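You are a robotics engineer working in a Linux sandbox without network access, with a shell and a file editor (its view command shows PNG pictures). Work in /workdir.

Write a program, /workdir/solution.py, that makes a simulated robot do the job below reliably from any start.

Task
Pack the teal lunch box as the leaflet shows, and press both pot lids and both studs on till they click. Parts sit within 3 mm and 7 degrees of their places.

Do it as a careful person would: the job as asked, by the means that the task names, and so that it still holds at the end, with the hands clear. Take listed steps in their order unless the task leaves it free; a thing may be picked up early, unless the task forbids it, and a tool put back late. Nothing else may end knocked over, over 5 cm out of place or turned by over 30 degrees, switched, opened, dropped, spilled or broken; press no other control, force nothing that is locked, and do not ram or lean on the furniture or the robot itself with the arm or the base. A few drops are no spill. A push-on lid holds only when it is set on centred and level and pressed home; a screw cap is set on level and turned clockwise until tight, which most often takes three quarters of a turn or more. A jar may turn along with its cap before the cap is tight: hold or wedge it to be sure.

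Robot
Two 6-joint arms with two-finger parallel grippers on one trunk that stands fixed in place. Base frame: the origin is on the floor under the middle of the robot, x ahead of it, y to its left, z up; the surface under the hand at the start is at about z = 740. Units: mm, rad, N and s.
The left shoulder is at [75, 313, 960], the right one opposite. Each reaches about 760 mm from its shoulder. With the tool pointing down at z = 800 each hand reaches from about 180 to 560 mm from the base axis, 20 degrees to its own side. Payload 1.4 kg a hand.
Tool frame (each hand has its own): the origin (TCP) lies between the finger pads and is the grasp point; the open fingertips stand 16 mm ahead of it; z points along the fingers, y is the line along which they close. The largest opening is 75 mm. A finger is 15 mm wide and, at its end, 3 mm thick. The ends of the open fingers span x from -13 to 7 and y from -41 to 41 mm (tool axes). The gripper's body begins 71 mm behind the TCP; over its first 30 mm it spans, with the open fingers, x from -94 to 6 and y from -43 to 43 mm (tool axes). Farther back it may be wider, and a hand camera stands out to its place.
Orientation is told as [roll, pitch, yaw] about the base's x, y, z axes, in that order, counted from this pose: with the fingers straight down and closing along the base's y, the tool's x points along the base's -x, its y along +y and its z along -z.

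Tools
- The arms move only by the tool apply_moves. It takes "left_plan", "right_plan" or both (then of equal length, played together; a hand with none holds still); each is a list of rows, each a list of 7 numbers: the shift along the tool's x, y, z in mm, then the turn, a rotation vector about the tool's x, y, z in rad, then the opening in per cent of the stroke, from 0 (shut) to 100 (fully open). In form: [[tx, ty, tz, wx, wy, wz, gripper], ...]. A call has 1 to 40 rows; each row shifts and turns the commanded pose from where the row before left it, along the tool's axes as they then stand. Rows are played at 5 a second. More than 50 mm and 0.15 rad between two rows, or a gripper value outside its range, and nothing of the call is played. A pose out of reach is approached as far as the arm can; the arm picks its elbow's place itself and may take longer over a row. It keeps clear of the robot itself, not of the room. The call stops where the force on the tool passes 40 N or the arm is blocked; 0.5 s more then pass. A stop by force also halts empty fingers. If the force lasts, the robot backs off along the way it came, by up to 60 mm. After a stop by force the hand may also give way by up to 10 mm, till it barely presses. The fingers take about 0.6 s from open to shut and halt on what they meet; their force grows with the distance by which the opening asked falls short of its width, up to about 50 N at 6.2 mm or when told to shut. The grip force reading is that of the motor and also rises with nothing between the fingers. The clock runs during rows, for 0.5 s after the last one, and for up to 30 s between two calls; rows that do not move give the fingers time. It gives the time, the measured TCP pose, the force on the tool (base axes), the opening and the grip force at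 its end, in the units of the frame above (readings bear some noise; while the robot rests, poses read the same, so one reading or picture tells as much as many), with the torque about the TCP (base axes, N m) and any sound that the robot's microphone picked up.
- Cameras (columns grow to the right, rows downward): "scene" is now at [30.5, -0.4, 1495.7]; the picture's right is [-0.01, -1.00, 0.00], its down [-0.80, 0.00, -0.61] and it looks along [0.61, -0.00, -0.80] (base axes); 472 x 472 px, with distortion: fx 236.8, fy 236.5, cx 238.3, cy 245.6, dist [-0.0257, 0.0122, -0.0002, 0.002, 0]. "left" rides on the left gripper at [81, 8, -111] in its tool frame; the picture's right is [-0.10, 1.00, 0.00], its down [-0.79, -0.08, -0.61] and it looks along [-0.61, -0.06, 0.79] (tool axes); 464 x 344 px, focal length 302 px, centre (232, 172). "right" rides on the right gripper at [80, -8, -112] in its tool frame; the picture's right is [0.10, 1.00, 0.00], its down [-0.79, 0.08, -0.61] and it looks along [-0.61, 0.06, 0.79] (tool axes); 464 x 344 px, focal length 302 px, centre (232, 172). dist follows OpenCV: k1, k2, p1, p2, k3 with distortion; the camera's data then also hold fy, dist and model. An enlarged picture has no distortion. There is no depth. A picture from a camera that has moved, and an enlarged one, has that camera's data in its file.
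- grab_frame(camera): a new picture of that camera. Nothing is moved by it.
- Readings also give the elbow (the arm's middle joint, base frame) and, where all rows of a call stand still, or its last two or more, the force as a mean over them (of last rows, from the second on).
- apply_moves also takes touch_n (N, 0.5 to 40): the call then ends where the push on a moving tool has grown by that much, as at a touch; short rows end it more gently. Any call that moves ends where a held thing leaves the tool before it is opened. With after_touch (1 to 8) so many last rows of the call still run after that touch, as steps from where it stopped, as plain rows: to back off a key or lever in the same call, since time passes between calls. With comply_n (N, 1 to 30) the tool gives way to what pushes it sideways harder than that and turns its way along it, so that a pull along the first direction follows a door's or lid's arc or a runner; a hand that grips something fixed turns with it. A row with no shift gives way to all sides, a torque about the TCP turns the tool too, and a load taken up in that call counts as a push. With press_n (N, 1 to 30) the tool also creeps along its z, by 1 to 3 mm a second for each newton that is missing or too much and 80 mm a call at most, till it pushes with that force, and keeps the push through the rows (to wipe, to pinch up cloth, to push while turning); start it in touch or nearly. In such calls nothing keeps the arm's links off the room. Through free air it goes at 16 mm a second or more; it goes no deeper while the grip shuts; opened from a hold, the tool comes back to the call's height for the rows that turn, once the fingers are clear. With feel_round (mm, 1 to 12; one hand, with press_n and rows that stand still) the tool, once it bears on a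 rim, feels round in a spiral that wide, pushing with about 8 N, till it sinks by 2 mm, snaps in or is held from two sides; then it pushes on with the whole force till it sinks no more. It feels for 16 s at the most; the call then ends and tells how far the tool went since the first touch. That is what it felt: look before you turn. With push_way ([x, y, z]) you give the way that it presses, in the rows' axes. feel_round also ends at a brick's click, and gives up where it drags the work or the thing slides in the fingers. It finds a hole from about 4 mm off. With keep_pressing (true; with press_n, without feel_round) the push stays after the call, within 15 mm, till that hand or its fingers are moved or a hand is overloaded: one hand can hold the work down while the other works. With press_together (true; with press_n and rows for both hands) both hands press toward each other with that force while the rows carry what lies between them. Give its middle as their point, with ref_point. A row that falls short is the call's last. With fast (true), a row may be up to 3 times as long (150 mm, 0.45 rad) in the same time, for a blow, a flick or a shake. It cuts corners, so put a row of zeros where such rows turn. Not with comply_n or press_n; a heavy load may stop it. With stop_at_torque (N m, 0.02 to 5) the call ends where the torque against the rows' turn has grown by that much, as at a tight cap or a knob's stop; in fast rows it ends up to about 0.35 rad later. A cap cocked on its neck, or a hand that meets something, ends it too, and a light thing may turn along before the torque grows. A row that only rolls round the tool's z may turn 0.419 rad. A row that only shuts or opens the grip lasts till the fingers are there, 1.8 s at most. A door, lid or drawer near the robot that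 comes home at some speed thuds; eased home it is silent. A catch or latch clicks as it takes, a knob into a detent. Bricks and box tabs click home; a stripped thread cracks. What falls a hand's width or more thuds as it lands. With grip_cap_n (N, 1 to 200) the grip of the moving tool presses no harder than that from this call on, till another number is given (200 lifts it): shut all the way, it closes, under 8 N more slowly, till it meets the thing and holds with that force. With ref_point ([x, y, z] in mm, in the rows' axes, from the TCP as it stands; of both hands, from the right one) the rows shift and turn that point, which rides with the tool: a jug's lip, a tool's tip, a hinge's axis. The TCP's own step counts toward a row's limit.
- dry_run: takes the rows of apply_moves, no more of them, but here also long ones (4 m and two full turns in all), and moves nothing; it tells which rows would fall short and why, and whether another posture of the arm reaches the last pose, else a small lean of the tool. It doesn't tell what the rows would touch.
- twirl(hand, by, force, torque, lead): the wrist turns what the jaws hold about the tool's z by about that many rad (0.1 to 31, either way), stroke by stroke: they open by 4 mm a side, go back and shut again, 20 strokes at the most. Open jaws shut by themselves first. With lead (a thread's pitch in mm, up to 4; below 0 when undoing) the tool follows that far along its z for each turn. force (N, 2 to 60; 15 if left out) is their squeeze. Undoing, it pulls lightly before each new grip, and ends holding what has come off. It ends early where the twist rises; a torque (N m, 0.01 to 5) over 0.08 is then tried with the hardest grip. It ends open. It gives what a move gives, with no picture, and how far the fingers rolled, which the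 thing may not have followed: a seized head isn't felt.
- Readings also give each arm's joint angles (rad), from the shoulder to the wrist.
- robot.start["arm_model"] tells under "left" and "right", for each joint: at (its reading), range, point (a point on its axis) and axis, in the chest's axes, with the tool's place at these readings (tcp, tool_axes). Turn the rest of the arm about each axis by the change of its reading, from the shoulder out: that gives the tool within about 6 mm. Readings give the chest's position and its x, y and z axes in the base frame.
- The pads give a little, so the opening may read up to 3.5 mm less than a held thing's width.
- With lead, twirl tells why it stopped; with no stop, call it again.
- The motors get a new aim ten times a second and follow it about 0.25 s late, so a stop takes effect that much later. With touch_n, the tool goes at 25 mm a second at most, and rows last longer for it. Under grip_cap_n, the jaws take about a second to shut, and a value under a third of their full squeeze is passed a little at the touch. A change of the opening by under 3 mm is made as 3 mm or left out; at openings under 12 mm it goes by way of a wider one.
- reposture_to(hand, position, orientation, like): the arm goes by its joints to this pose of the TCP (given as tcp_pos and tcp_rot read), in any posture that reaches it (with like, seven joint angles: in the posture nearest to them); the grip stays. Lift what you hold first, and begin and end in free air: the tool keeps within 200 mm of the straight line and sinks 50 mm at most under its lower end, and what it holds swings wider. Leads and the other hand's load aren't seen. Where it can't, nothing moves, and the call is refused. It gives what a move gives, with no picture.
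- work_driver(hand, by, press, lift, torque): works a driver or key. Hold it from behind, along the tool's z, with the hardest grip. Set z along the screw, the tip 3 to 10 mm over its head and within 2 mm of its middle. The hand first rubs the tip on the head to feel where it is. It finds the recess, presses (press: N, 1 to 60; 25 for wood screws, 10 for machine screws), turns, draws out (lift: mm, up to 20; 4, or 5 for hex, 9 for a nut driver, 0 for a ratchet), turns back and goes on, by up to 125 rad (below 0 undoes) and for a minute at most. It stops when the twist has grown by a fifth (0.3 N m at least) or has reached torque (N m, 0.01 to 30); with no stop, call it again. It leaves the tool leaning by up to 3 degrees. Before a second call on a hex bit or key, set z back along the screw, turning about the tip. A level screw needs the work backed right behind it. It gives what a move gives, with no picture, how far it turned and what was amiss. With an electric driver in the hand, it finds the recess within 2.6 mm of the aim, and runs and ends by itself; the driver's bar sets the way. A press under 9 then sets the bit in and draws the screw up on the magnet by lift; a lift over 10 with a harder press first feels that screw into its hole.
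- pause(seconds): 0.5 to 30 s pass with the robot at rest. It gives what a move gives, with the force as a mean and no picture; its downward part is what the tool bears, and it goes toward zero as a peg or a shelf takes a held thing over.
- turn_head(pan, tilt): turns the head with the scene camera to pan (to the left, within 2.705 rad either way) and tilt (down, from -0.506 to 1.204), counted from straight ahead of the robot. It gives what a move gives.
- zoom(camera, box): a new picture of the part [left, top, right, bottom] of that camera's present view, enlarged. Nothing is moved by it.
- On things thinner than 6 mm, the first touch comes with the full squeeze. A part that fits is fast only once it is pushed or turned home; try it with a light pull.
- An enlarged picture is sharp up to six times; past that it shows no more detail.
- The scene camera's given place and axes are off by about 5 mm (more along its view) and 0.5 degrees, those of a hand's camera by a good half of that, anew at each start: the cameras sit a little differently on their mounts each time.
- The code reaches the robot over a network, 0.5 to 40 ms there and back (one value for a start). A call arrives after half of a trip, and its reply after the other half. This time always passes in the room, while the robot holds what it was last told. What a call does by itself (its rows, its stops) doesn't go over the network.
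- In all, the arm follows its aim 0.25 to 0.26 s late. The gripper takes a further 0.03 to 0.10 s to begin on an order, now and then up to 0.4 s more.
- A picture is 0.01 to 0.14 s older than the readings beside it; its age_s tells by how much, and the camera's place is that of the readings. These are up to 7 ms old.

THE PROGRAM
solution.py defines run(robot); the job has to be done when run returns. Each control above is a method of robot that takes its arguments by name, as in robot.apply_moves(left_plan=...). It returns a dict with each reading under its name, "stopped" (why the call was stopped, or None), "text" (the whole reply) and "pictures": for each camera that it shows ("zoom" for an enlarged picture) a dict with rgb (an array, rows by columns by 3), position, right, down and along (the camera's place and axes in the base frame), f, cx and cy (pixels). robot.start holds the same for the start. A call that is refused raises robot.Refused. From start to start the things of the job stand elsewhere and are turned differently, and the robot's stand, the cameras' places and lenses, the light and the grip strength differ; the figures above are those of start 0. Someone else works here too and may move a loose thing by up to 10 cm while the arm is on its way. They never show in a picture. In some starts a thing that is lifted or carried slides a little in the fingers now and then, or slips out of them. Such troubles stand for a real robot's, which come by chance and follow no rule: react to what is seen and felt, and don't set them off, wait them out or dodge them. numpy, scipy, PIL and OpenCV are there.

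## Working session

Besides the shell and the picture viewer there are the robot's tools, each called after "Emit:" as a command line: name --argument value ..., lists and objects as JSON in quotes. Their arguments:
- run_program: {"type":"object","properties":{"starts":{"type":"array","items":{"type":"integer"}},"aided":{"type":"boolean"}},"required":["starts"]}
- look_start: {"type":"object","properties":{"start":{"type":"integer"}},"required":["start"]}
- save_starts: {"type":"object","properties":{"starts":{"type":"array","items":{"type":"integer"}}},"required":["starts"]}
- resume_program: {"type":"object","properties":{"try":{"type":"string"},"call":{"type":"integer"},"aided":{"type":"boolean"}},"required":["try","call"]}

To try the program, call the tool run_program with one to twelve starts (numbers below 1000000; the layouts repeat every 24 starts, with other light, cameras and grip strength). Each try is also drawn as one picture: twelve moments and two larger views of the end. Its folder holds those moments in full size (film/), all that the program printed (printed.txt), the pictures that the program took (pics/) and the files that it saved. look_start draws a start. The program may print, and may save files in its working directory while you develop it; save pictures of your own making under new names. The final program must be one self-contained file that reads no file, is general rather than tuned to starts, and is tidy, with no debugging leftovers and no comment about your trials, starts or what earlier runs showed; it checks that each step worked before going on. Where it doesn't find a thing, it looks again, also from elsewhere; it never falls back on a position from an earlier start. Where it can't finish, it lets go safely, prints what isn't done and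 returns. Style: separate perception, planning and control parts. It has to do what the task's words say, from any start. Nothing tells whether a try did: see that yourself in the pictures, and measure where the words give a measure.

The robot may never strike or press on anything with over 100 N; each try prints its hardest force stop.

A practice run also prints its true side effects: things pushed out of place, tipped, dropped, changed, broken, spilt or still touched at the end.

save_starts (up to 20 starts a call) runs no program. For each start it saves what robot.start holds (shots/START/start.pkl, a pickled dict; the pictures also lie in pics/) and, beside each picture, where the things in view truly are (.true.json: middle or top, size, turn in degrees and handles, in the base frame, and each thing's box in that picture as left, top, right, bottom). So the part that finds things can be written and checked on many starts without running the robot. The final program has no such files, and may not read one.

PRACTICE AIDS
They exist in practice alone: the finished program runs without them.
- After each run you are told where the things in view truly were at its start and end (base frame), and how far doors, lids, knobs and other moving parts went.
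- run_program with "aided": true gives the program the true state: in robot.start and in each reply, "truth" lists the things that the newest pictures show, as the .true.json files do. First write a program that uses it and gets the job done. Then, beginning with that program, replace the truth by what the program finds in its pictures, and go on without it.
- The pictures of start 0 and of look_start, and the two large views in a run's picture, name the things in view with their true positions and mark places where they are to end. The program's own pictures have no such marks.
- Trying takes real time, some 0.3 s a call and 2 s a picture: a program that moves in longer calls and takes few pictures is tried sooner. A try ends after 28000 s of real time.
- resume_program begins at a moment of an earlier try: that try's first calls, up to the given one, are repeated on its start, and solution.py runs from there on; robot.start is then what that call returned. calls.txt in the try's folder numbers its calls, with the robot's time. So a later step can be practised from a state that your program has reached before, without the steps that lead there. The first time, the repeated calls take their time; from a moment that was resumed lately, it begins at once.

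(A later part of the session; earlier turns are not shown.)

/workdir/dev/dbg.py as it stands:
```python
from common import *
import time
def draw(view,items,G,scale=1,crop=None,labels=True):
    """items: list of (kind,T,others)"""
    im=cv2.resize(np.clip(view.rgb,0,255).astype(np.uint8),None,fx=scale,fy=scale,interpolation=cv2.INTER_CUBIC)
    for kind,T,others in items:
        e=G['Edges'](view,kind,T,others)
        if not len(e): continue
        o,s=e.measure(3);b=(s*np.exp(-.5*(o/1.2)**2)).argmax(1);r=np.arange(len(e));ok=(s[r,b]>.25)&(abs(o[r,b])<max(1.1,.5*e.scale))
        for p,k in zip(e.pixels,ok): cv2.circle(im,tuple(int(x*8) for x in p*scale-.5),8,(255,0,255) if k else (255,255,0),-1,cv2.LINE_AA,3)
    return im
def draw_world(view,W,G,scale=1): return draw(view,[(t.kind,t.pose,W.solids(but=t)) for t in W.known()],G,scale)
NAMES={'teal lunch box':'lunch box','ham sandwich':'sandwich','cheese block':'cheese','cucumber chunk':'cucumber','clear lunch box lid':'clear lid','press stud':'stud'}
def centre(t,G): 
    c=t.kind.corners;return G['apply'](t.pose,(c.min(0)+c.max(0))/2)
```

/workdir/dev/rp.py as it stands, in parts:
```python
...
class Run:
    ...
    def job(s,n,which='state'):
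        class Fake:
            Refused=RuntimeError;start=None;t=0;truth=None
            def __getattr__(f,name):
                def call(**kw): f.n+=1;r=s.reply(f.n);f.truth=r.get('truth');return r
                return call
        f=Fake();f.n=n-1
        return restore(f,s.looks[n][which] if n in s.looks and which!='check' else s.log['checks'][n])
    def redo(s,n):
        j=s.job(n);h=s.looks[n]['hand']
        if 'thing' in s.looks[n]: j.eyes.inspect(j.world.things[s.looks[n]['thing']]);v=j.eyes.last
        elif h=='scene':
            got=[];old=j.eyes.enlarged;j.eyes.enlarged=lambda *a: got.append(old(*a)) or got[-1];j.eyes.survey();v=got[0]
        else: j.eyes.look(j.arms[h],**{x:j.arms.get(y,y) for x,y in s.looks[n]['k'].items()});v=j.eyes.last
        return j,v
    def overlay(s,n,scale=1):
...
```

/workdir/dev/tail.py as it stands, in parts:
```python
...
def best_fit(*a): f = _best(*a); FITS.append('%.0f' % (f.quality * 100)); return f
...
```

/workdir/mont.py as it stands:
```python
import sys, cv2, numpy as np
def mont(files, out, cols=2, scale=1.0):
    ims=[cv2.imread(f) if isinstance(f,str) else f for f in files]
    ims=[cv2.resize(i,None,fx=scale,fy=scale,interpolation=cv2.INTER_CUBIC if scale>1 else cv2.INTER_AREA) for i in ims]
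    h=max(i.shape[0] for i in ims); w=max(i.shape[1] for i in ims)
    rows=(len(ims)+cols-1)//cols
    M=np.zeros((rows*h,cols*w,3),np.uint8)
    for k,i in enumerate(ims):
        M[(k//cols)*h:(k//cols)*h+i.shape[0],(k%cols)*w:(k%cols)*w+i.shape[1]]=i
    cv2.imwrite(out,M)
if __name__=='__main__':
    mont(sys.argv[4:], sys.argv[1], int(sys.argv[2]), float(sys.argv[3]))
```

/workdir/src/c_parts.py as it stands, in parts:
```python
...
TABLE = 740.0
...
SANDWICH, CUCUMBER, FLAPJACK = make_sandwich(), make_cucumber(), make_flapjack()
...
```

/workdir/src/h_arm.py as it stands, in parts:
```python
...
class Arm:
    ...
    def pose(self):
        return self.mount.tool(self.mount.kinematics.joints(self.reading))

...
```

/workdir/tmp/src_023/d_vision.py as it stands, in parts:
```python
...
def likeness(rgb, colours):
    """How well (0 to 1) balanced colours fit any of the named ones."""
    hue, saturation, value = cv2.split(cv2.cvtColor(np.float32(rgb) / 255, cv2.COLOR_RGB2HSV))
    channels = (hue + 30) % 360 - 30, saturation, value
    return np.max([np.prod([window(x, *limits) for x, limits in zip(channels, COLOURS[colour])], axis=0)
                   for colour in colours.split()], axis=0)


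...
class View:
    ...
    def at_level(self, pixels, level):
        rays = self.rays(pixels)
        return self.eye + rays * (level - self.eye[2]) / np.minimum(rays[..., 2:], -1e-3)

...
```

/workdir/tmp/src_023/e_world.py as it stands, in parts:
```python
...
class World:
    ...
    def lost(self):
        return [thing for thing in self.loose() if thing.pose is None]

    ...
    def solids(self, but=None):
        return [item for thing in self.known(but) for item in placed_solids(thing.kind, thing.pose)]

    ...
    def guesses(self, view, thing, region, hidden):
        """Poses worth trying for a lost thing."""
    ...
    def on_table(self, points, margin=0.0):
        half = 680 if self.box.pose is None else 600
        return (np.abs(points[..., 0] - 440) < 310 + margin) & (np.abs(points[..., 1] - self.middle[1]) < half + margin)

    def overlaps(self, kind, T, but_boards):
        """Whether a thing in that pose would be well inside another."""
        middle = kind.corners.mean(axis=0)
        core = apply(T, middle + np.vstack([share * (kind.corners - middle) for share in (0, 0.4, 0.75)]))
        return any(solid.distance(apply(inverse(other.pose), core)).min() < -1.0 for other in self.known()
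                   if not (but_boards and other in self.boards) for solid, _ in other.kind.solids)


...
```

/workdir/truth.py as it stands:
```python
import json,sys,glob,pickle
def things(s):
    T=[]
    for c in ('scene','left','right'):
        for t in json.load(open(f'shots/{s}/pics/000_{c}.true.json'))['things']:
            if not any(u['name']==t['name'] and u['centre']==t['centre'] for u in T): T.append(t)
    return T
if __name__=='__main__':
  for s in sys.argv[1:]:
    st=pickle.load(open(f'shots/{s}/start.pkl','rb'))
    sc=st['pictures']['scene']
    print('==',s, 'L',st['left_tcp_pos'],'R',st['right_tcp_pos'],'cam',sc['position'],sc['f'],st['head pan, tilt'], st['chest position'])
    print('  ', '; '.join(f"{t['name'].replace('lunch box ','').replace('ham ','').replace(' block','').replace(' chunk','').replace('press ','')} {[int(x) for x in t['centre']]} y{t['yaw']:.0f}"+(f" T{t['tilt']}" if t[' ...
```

```bash
cd /workdir/dev; export OMP_NUM_THREADS=1; awk '/^== 3 ice pack @137/,/^== 4 sandwich @165/' ../runs/025_start27/trace.txt | cut -c1-330; cat > q.py <<'E'
from rp import *
R=Run('025_start27')
for n in sorted(R.calls):
    c=R.calls[n]
    if c['pictures'] and c.get('truth') and n in (165,185,198,208,243,277,297,309,321,567):
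        print(n,[(u['name'][:9],u['centre'],u['tilt']) for u in c['truth'] if u['name'] in('teal lunch box','ice pack') or u['name'].startswith('divider')])
E
python3 q.py; python3 ../mont.py ../tmp/a.png 2 1.0 ../runs/025_start27/film/06_246s.png ../runs/025_start27/film/08_387s.png
```

```text
== 3 ice pack @137 t=172.6
  take icepac left at [568. 197. 777.] w15 lean24 skew0/0 cost2.0 
  look#139 l cam0.6/0.2 fooboa:73 icepac:93d8 yelpot:52 san1:73
   #143 182.7s {'grip_cap_n': 40.0} w 14.2 g 33.0 F [5.2, -2.4, 2.5]  
  look#147 l held[True 85 [-0.4 -0.3 -0.7 -0.1  0.5 -0.3]] cam0.3/0.1 fooboa:76 yelpot:68 san1:60d2 ERR[ 3.4  3.3 -2.7] tilt 3/2
  look#149 l held[True 81 [-0.1  0.  -0.3 -0.4  0.3  0.2]] cam0.7/0.3 lunbox:78 fooboa:50 lidboa:60 ERR[ 5.9  0.6 -3.3] tilt 1/2
  look#152 l held[True 89 [ 0.1 -0.  -0.2 -0.2  0.2  0.2]] cam0.4/0.0 lunbox:74 fooboa:37n53 lidboa:55 ERR[ 5.3 -0.6 -4. ] tilt 0/3
   insert 30>31.5(0.4,0.1)F0 26>26.5(0.3,0.5)F0 22>23.9(1.2,-0.0)F1 18>22.2(2.0,-0.1)F4 14>19.1(3.4,-1.3)F5 10>16.2(4.7,-1.6)F6 X 19>18.9(4.0,-0.3)F-0 5>10.8(5.2,-1.4)F5 -> True
  inspect#165 cam0.1/0.0 lunbox:84 lidboa:81d2 icepac:93d5 stu1:90 ERR[  2.6   0.4 -15. ] tilt 0/13
  sits True [ 0.   0.1 -0.1 -0.2 -0.1 -0.7]
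== 4 sandwich @165 t=205.3
165 [('teal lunc', [455.0, -44.0, 765.0], 0), ('ice pack', [453.0, -12.0, 784.0], 13), ('divider', [457.0, 31.0, 769.0], 0), ('divider', [479.0, -54.0, 769.0], 0), ('divider', [431.0, -53.0, 769.0], 2)]
185 [('teal lunc', [455.0, -44.0, 765.0], 0), ('ice pack', [453.0, -12.0, 784.0], 13), ('divider', [457.0, 31.0, 769.0], 0), ('divider', [479.0, -54.0, 769.0], 0), ('divider', [431.0, -53.0, 769.0], 2)]
198 [('teal lunc', [488.0, -40.0, 765.0], 0), ('ice pack', [495.0, -9.0, 783.0], 13), ('divider', [501.0, 34.0, 769.0], 0), ('divider', [511.0, -53.0, 769.0], 0), ('divider', [463.0, -45.0, 769.0], 0)]
208 [('teal lunc', [484.0, -47.0, 765.0], 0), ('ice pack', [490.0, -16.0, 784.0], 13), ('divider', [494.0, 28.0, 769.0], 0), ('divider', [507.0, -59.0, 769.0], 0), ('divider', [460.0, -53.0, 769.0], 0)]
243 [('teal lunc', [484.0, -48.0, 765.0], 0), ('ice pack', [489.0, -18.0, 784.0], 13), ('divider', [493.0, 26.0, 769.0], 0), ('divider', [507.0, -60.0, 769.0], 0), ('divider', [459.0, -55.0, 769.0], 0)]
277 [('teal lunc', [473.0, -92.0, 765.0], 0), ('ice pack', [474.0, -61.0, 784.0], 13), ('divider', [472.0, -17.0, 769.0], 0), ('divider', [497.0, -101.0, 769.0], 2), ('divider', [450.0, -102.0, 769.0], 0)]
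297 [('teal lunc', [473.0, -92.0, 765.0], 0), ('ice pack', [474.0, -61.0, 784.0], 13), ('divider', [472.0, -17.0, 769.0], 0), ('divider', [497.0, -101.0, 769.0], 2), ('divider', [450.0, -102.0, 769.0], 0)]
309 [('teal lunc', [475.0, -102.0, 765.0], 0), ('ice pack', [476.0, -71.0, 783.0], 13), ('divider', [474.0, -27.0, 769.0], 0), ('divider', [499.0, -110.0, 769.0], 2), ('divider', [452.0, -111.0, 769.0], 0)]
321 [('teal lunc', [475.0, -102.0, 765.0], 0), ('ice pack', [476.0, -71.0, 783.0], 12), ('divider', [474.0, -27.0, 769.0], 0), ('divider', [499.0, -110.0, 769.0], 2), ('divider', [452.0, -111.0, 769.0], 0)]
567 [('teal lunc', [495.0, -141.0, 765.0], 0), ('ice pack', [497.0, -110.0, 783.0], 12), ('divider', [495.0, -66.0, 769.0], 0), ('divider', [520.0, -150.0, 769.0], 0), ('divider', [472.0, -151.0, 769.0], 0)]
```

View /workdir/tmp/a.png

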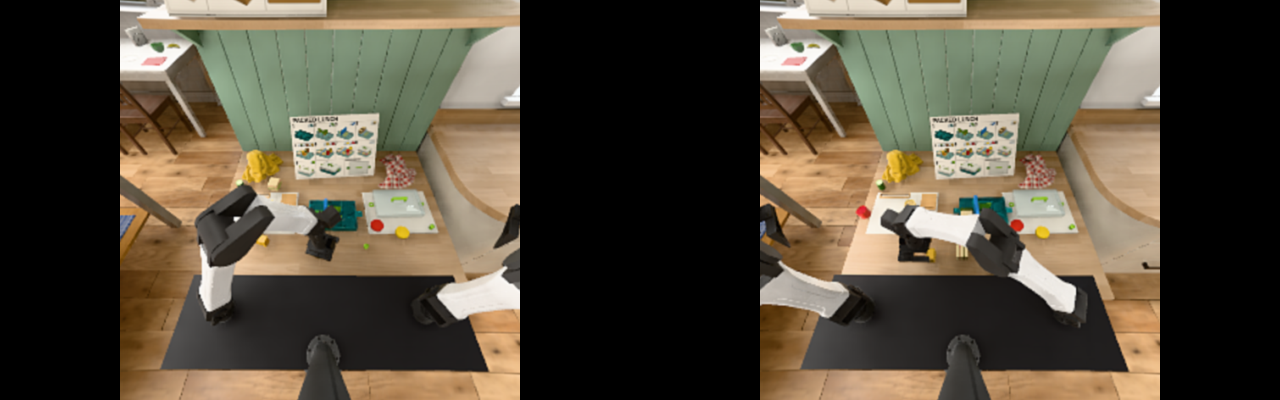

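```bash
cd /workdir/dev; export OMP_NUM_THREADS=1; python3 rp.py 025_start27 408 412 414 427 s=1 c=2; cat > q.py <<'E'
from rp import *
R=Run('025_start27')
for n in range(409,427):
    c=R.calls[n]
    if c['call']=='apply_moves': print(n,list(c['kw'])[0],len(list(c['kw'].values())[0]),c['left_tcp_pos'],c['left_gripper_width'],c['left_ft_force'],c['right_tcp_pos'],c['right_gripper_width'],c['right_ft_force'])
    elif c.get('truth'): print(n,[(u['centre'],u['tilt']) for u in c['truth'] if u['name']=='flapjack'])
j=R.job(414,'after');t=[t for t in j.world.things if t.kind is FLAPJACK][0];print(t.pose.round(2),np.sqrt(np.diag(t.spread)),j.arms['left'].pose.round(2),j.arms['right'].pose.round(2), j.world.box.pose[:3,3],sep='\n')
E
python3 q.py
```

```text
409 left_plan 28 [319.4, 91.0, 1006.9] 75.0 [-0.1, -1.6, 1.4] [393.8, 4.3, 971.6] 41.2 [-2.2, -0.9, -1.7]
410 left_plan 2 [343.4, 60.5, 983.4] 75.0 [0.0, 2.4, -0.2] [393.8, 4.3, 971.6] 41.2 [-1.4, -0.9, -1.0]
411 left_plan 1 [344.4, 61.1, 984.7] 75.0 [-0.8, 0.8, -1.8] [393.8, 4.4, 971.6] 41.2 [-2.5, -0.2, -0.5]
412 [([391.0, 15.0, 950.0], 103)]
413 left_plan 2 [355.3, 36.0, 963.3] 75.0 [-1.2, 2.5, -1.0] [394.0, 4.2, 971.5] 41.2 [-1.2, -0.9, -0.1]
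414 [([391.0, 15.0, 950.0], 103)]
415 left_plan 1 [356.6, 35.4, 964.8] 63.1 [-0.3, 1.1, -0.2] [394.2, 4.2, 971.4] 41.2 [-0.3, -1.0, -0.9]
416 left_plan 3 [373.7, 22.5, 954.0] 62.8 [-6.9, 6.3, 4.3] [411.3, -6.9, 964.2] 40.8 [4.4, -6.4, -2.6]
417 left_plan 1 [374.2, 22.7, 953.9] 62.8 [-7.0, 5.2, 3.2] [411.5, -7.0, 964.0] 40.8 [4.2, -7.0, -3.5]
418 left_plan 1 [373.5, 22.0, 953.6] 62.8 [-5.6, 5.6, 4.2] [411.5, -7.0, 964.0] 41.0 [3.4, -6.2, -3.2]
419 left_plan 1 [373.8, 22.2, 953.7] 62.8 [-6.2, 5.9, 2.0] [411.5, -7.0, 964.0] 41.0 [4.1, -7.1, -2.6]
420 left_plan 1 [373.6, 21.8, 953.2] 62.8 [-6.4, 6.3, 5.3] [411.5, -7.1, 963.9] 41.0 [4.3, -6.6, -3.2]
421 left_plan 1 [371.4, 15.2, 956.4] 0.0 [-2.5, 1.4, 2.8] [405.1, -1.6, 966.1] 41.0 [2.3, -2.9, -3.3]
422 left_plan 1 [371.4, 15.2, 956.3] 0.0 [-2.3, 1.3, 3.6] [405.0, -1.6, 966.1] 41.0 [1.3, -3.0, -2.5]
423 left_plan 1 [370.0, 16.7, 951.7] 12.0 [-4.0, 3.6, -0.2] [404.9, -1.6, 966.1] 41.0 [1.6, -3.0, -1.6]
424 left_plan 9 [310.2, 76.1, 999.3] 12.0 [-0.4, -1.6, -1.6] [395.1, 4.4, 970.7] 41.2 [-1.8, -1.5, -1.5]
425 left_plan 1 [309.1, 75.0, 998.2] 12.0 [-1.6, 0.8, 0.5] [395.2, 4.4, 970.8] 41.2 [-1.3, -0.4, -1.3]
426 right_plan 1 [309.1, 75.1, 998.0] 12.0 [-0.9, 0.1, 0.1] [394.3, 3.9, 970.4] 41.2 [-2.5, -0.5, -3.1]
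[[ -0.1  -0.1  -1.  396.2]
 [  0.5  -0.9   0.   11.7]
 [ -0.8  -0.5   0.2 949.2]
 [  0.    0.    0.    1. ]]
[0.6 0.7 0.6 0.  0.  0. ]
[[  0.8   0.1   0.6 358.5]
 [  0.6  -0.5  -0.6  34.2]
 [  0.2   0.8  -0.5 968.3]
 [  0.    0.    0.    1. ]]
[[ -0.2  -1.   -0.1 401.5]
 [ -0.6   0.1   0.8  -0.8]
 [ -0.8   0.2  -0.6 970.7]
 [  0.    0.    0.    1. ]]
[ 480.4 -102.7  740. ]
```

View /workdir/tmp/a.png

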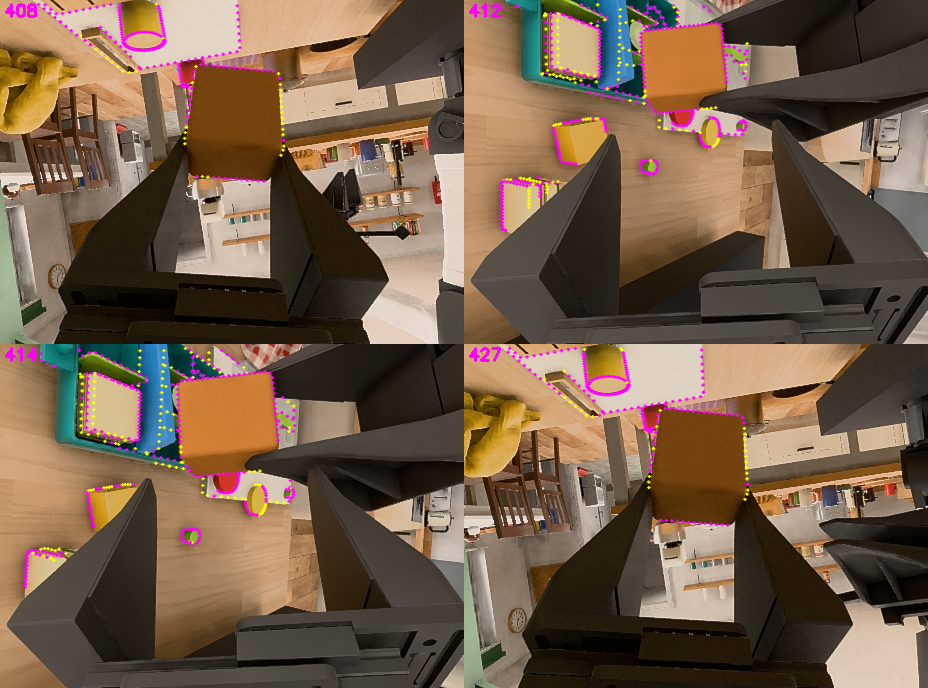

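```bash
cd /workdir/dev; export OMP_NUM_THREADS=1; head -32 ../runs/025_start33/trace.txt | cut -c1-250; python3 ../truth.py 9 | grep -i "sandw\|yellow pot\|box\|board"; cat > q.py <<'E'
from rp import *
R=Run('025_start33')
n=[k for k in R.looks if R.looks[k]['hand']=='scene'][1]
im=R.overlay(n);print(n,im.shape);cv2.imwrite('../tmp/a.png',im[:,:,::-1])
E
python3 q.py
```

```text
drops {2: 7, 8: 17, 12: 7, 0: 8, 7: 7}
  survey#5
   search [('lunbox', array([517., -38., 739.])), ('fooboa', array([548., 274., 741.])), ('lidboa', array([ 530., -355.,  737.]))] cam1.7/0.5 lunbox:85d6 fooboa:60d6 lidboa:93d5
   lost: ['yelpot', 'san1'] 16.6s
  look#14 r cam14.9/2.2 lunbox:88 lidboa:87
  look#16 r cam2.6/0.6 lunbox:85 fooboa:59 fla:65 div2:74
  look#18 r cam1.4/0.4 lunbox:90 lidboa:77d3 fooboa:50
  look#21 l cam13.6/3.6 lunbox:87 fooboa:46n28
  look#23 l cam1.7/0.6 lunbox:82
  look#25 l cam3.3/0.4 lunbox:84 lidboa:62 redpotlid:88
  survey#27 cam0.3/0.0 lunbox:85 fooboa:71 lidboa:73 clelid:87 icepac:93 div0:90 div1:64 div2:80 redpot:78 redpotlid:93 yelpotlid:91 fla:80 cuc:82 san0:82 che:96 stu0:91 stu1:88
   search [('yelpot', None), ('san1', None)]
   lost: ['yelpot', 'san1'] 7.6s
  SCOUT ['yelpot', 'san1']
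  look#36 l cam3.0/0.7 cuc:79d2 san0:59
   search [('yelpot', None), ('san1', None)]
  look#38 l cam3.6/0.6 fooboa:79 cuc:85 san0:57 che:69 icepac:94 redpot:63
   search [('yelpot', None), ('san1', array([572., 413., 777.]))]
  look#40 l cam0.5/0.4 fooboa:57 redpot:68 san1:26n188 div1:56
   search [('yelpot', array([560., 233., 771.]))]
== 0 divider @40 t=76.7
  take div2 left at [569. 157. 775.] w3 lean23 skew0/0 cost4.4 
  look#42 l cam3.3/0.2 lunbox:74 fooboa:61 div2:90 div1:88d2 div0:90 fla:72
   #47 90.8s {'grip_cap_n': 25.0} w 2.3 g 26.2 F [-6.4, 1.1, 0.7]  
  look#51 l held[True 76 [-0.1 -0.  -0.1 -0.2  0.2 -0.1]] cam0.6/0.1 lunbox:69 fooboa:78 div1:78d2 div0:73 fla:76 ERR[ 0.3  0.  -3. ] tilt 2/3
   #52 97.1s {} w 0.0 g 21.8 F [6.4, -2.4, -0.4] STOP TEST DROP 
  TROUBLE the left arm was stopped: TEST DROP
  look#54 l held[False 0/4 [0. 0. 0. 0. 0. 0.]] cam0.6/0.2 lunbox:77 ERR[-24.6  -8.8  58. ] tilt 0/72
  stopover None HANDOVER w60 cost15.6
  look#56 l held[False 0/0 [0. 0. 0. 0. 0. 0.]] cam1.6/0.0 lunbox:70 fooboa:73 div1:85 div0:78 fla:74 ERR[-31.    1.3  55.6] tilt 2/0
  inspect#63 cam0.0/0.0 lunbox:82 fooboa:84 san0:67 fla:82 div2:16n35 yelpot:69 div1:69 redpot:73 div0:87 ERR[-32.5  -1.    0.4] tilt 0/0
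   search [('div2', None)]
27 (550, 1596, 3)Traceback (most recent call last):
  File "/workdir/dev/../truth.py", line 10, in <module>
    st=pickle.load(open(f'shots/{s}/start.pkl','rb'))
                   ~~~~^^^^^^^^^^^^^^^^^^^^^^^^^^^^^
FileNotFoundError: [Errno 2] No such file or directory: 'shots/9/start.pkl'
```

View /workdir/tmp/a.png

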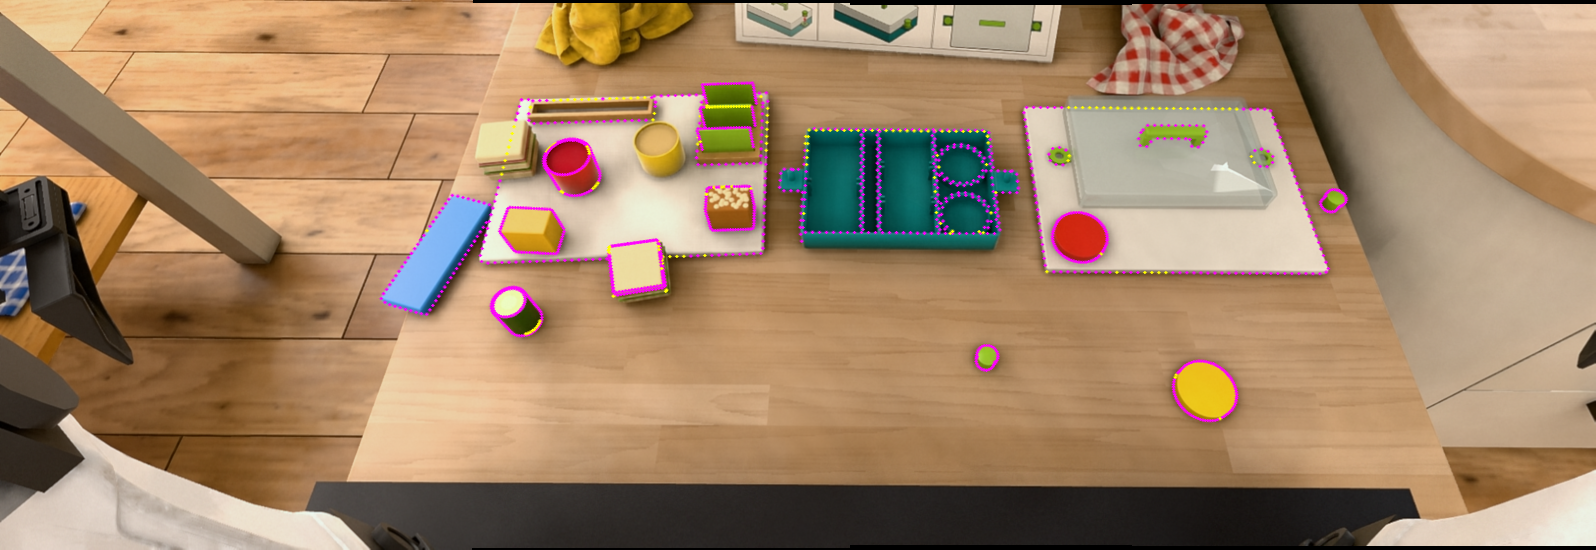

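```bash
cd /workdir/dev; export OMP_NUM_THREADS=1; cat > q.py <<'E'
from rp import *
R=Run('025_start33')
j,v=R.redo(27);W=j.world
size=v.rgb.shape[1::-1];spots=v.at_level(np.mgrid[3:size[0]:6,3:size[1]:6].T,TABLE+15)
region=cv2.resize(np.float32(W.on_table(spots,40)),size)>.5
ims=[]
for t in W.lost():
    G=W.guesses(v,t,region,np.zeros_like(region));print(t)
    for g in G:
        f=best_fit(v,t.kind,g.pose,g.spread,W.solids(),4);print('  ',g.pose[:3,3].round(),g.pose[2,:3].round(),round(f.quality,2),f.count,f.pose[:3,3].round(),W.overlaps(t.kind,g.pose,True))
    ims.append(np.dstack([likeness(cv2.GaussianBlur(v.rgb,(0,0),.7),t.kind.colours)*255]*3)[50:350,350:900])
cv2.imwrite('../tmp/a.png',np.hstack(ims+[v.rgb[50:350,350:900,::-1]]))
print(j.eyes.tints['scene'])
for p in ((660,135),(660,165),(500,135),(600,200),(640,265),(600,330)):print(cv2.cvtColor(v.rgb[p[1]-2:p[1]+3,p[0]-2:p[0]+3].mean((0,1))[None,None]/255,cv2.COLOR_RGB2HSV).round(2).tolist())
E
python3 q.py
```

```text
yellow pot
   [743. 391. 761.] [0. 0. 1.] 0.25 105 [744. 393. 761.] False
   [590. 434. 761.] [0. 0. 1.] 0.08 98 [573. 424. 761.] False
   [567. 430. 761.] [0. 0. 1.] 0.11 97 [569. 420. 761.] False
   [259. 439. 761.] [0. 0. 1.] 0.07 132 [261. 431. 761.] False
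   [472.  90. 761.] [0. 0. 1.] 0.15 109 [466.  88. 761.] False
   [473.  90. 761.] [0. 0. 1.] 0.14 105 [473.  89. 761.] False
   [ 548. -642.  761.] [0. 0. 1.] 0.0 123 [ 548. -642.  761.] False
   [441. 340. 771.] [0. 0. 1.] 0.2 90 [435. 342. 771.] True
   [ 748. -281.  761.] [0. 0. 1.] 0.07 102 [ 755. -280.  761.] False
sandwich
   [ 726. -454.  767.] [0. 1. 0.] 0.15 233 [ 722. -458.  766.] False
   [ 728. -454.  766.] [0. 1. 0.] 0.13 251 [ 721. -448.  766.] False
   [ 735. -459.  763.] [0. 0. 1.] 0.16 219 [ 736. -461.  763.] False
   [ 731. -457.  763.] [0. 0. 1.] 0.1 203 [ 725. -458.  763.] False
   [256. 426. 766.] [0. 1. 0.] 0.16 218 [258. 424. 767.] False
   [258. 427. 763.] [0. 0. 1.] 0.14 229 [261. 428. 763.] False
   [254. 428. 766.] [0. 1. 0.] 0.14 238 [256. 427. 766.] False
   [ 508. -639.  763.] [0. 0. 1.] 0.07 273 [ 505. -630.  763.] False
   [ 516. -636.  766.] [0. 1. 0.] 0.06 256 [ 518. -631.  766.] False
   [ 414. -629.  766.] [0. 1. 0.] 0.0 260 [ 414. -631.  767.] False
   [ 542. -641.  763.] [0. 0. 1.] 0.03 230 [ 542. -636.  763.] False
   [257. 439. 763.] [0. 0. 1.] 0.15 218 [258. 428. 763.] False
   [610. 211. 773.] [0. 0. 1.] 0.21 176 [610. 210. 773.] False
   [611. 210. 776.] [0. 1. 0.] 0.15 150 [608. 210. 776.] False
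   [606. 210. 776.] [0. 1. 0.] 0.19 187 [603. 203. 776.] True
   [490. 180. 776.] [0. 1. 0.] 0.15 176 [493. 180. 777.] True
[array([193.1, 140.5,  96.7], dtype=float32), array([193.7, 141.1,  97. ], dtype=float32)]
[[[37.56999969482422, 0.5199999809265137, 0.8799999952316284]]]
[[[45.13999938964844, 0.8700000047683716, 0.7799999713897705]]]
[[[50.790000915527344, 0.2800000011920929, 0.9300000071525574]]]
[[[30.670000076293945, 0.20000000298023224, 0.8299999833106995]]]
[[[46.779998779296875, 0.3199999928474426, 0.9300000071525574]]]
[[[29.950000762939453, 0.4399999976158142, 0.7900000214576721]]][ WARN:0@11.242] global loadsave.cpp:1063 imwrite_ Unsupported depth image for selected encoder is fallbacked to CV_8U.
```

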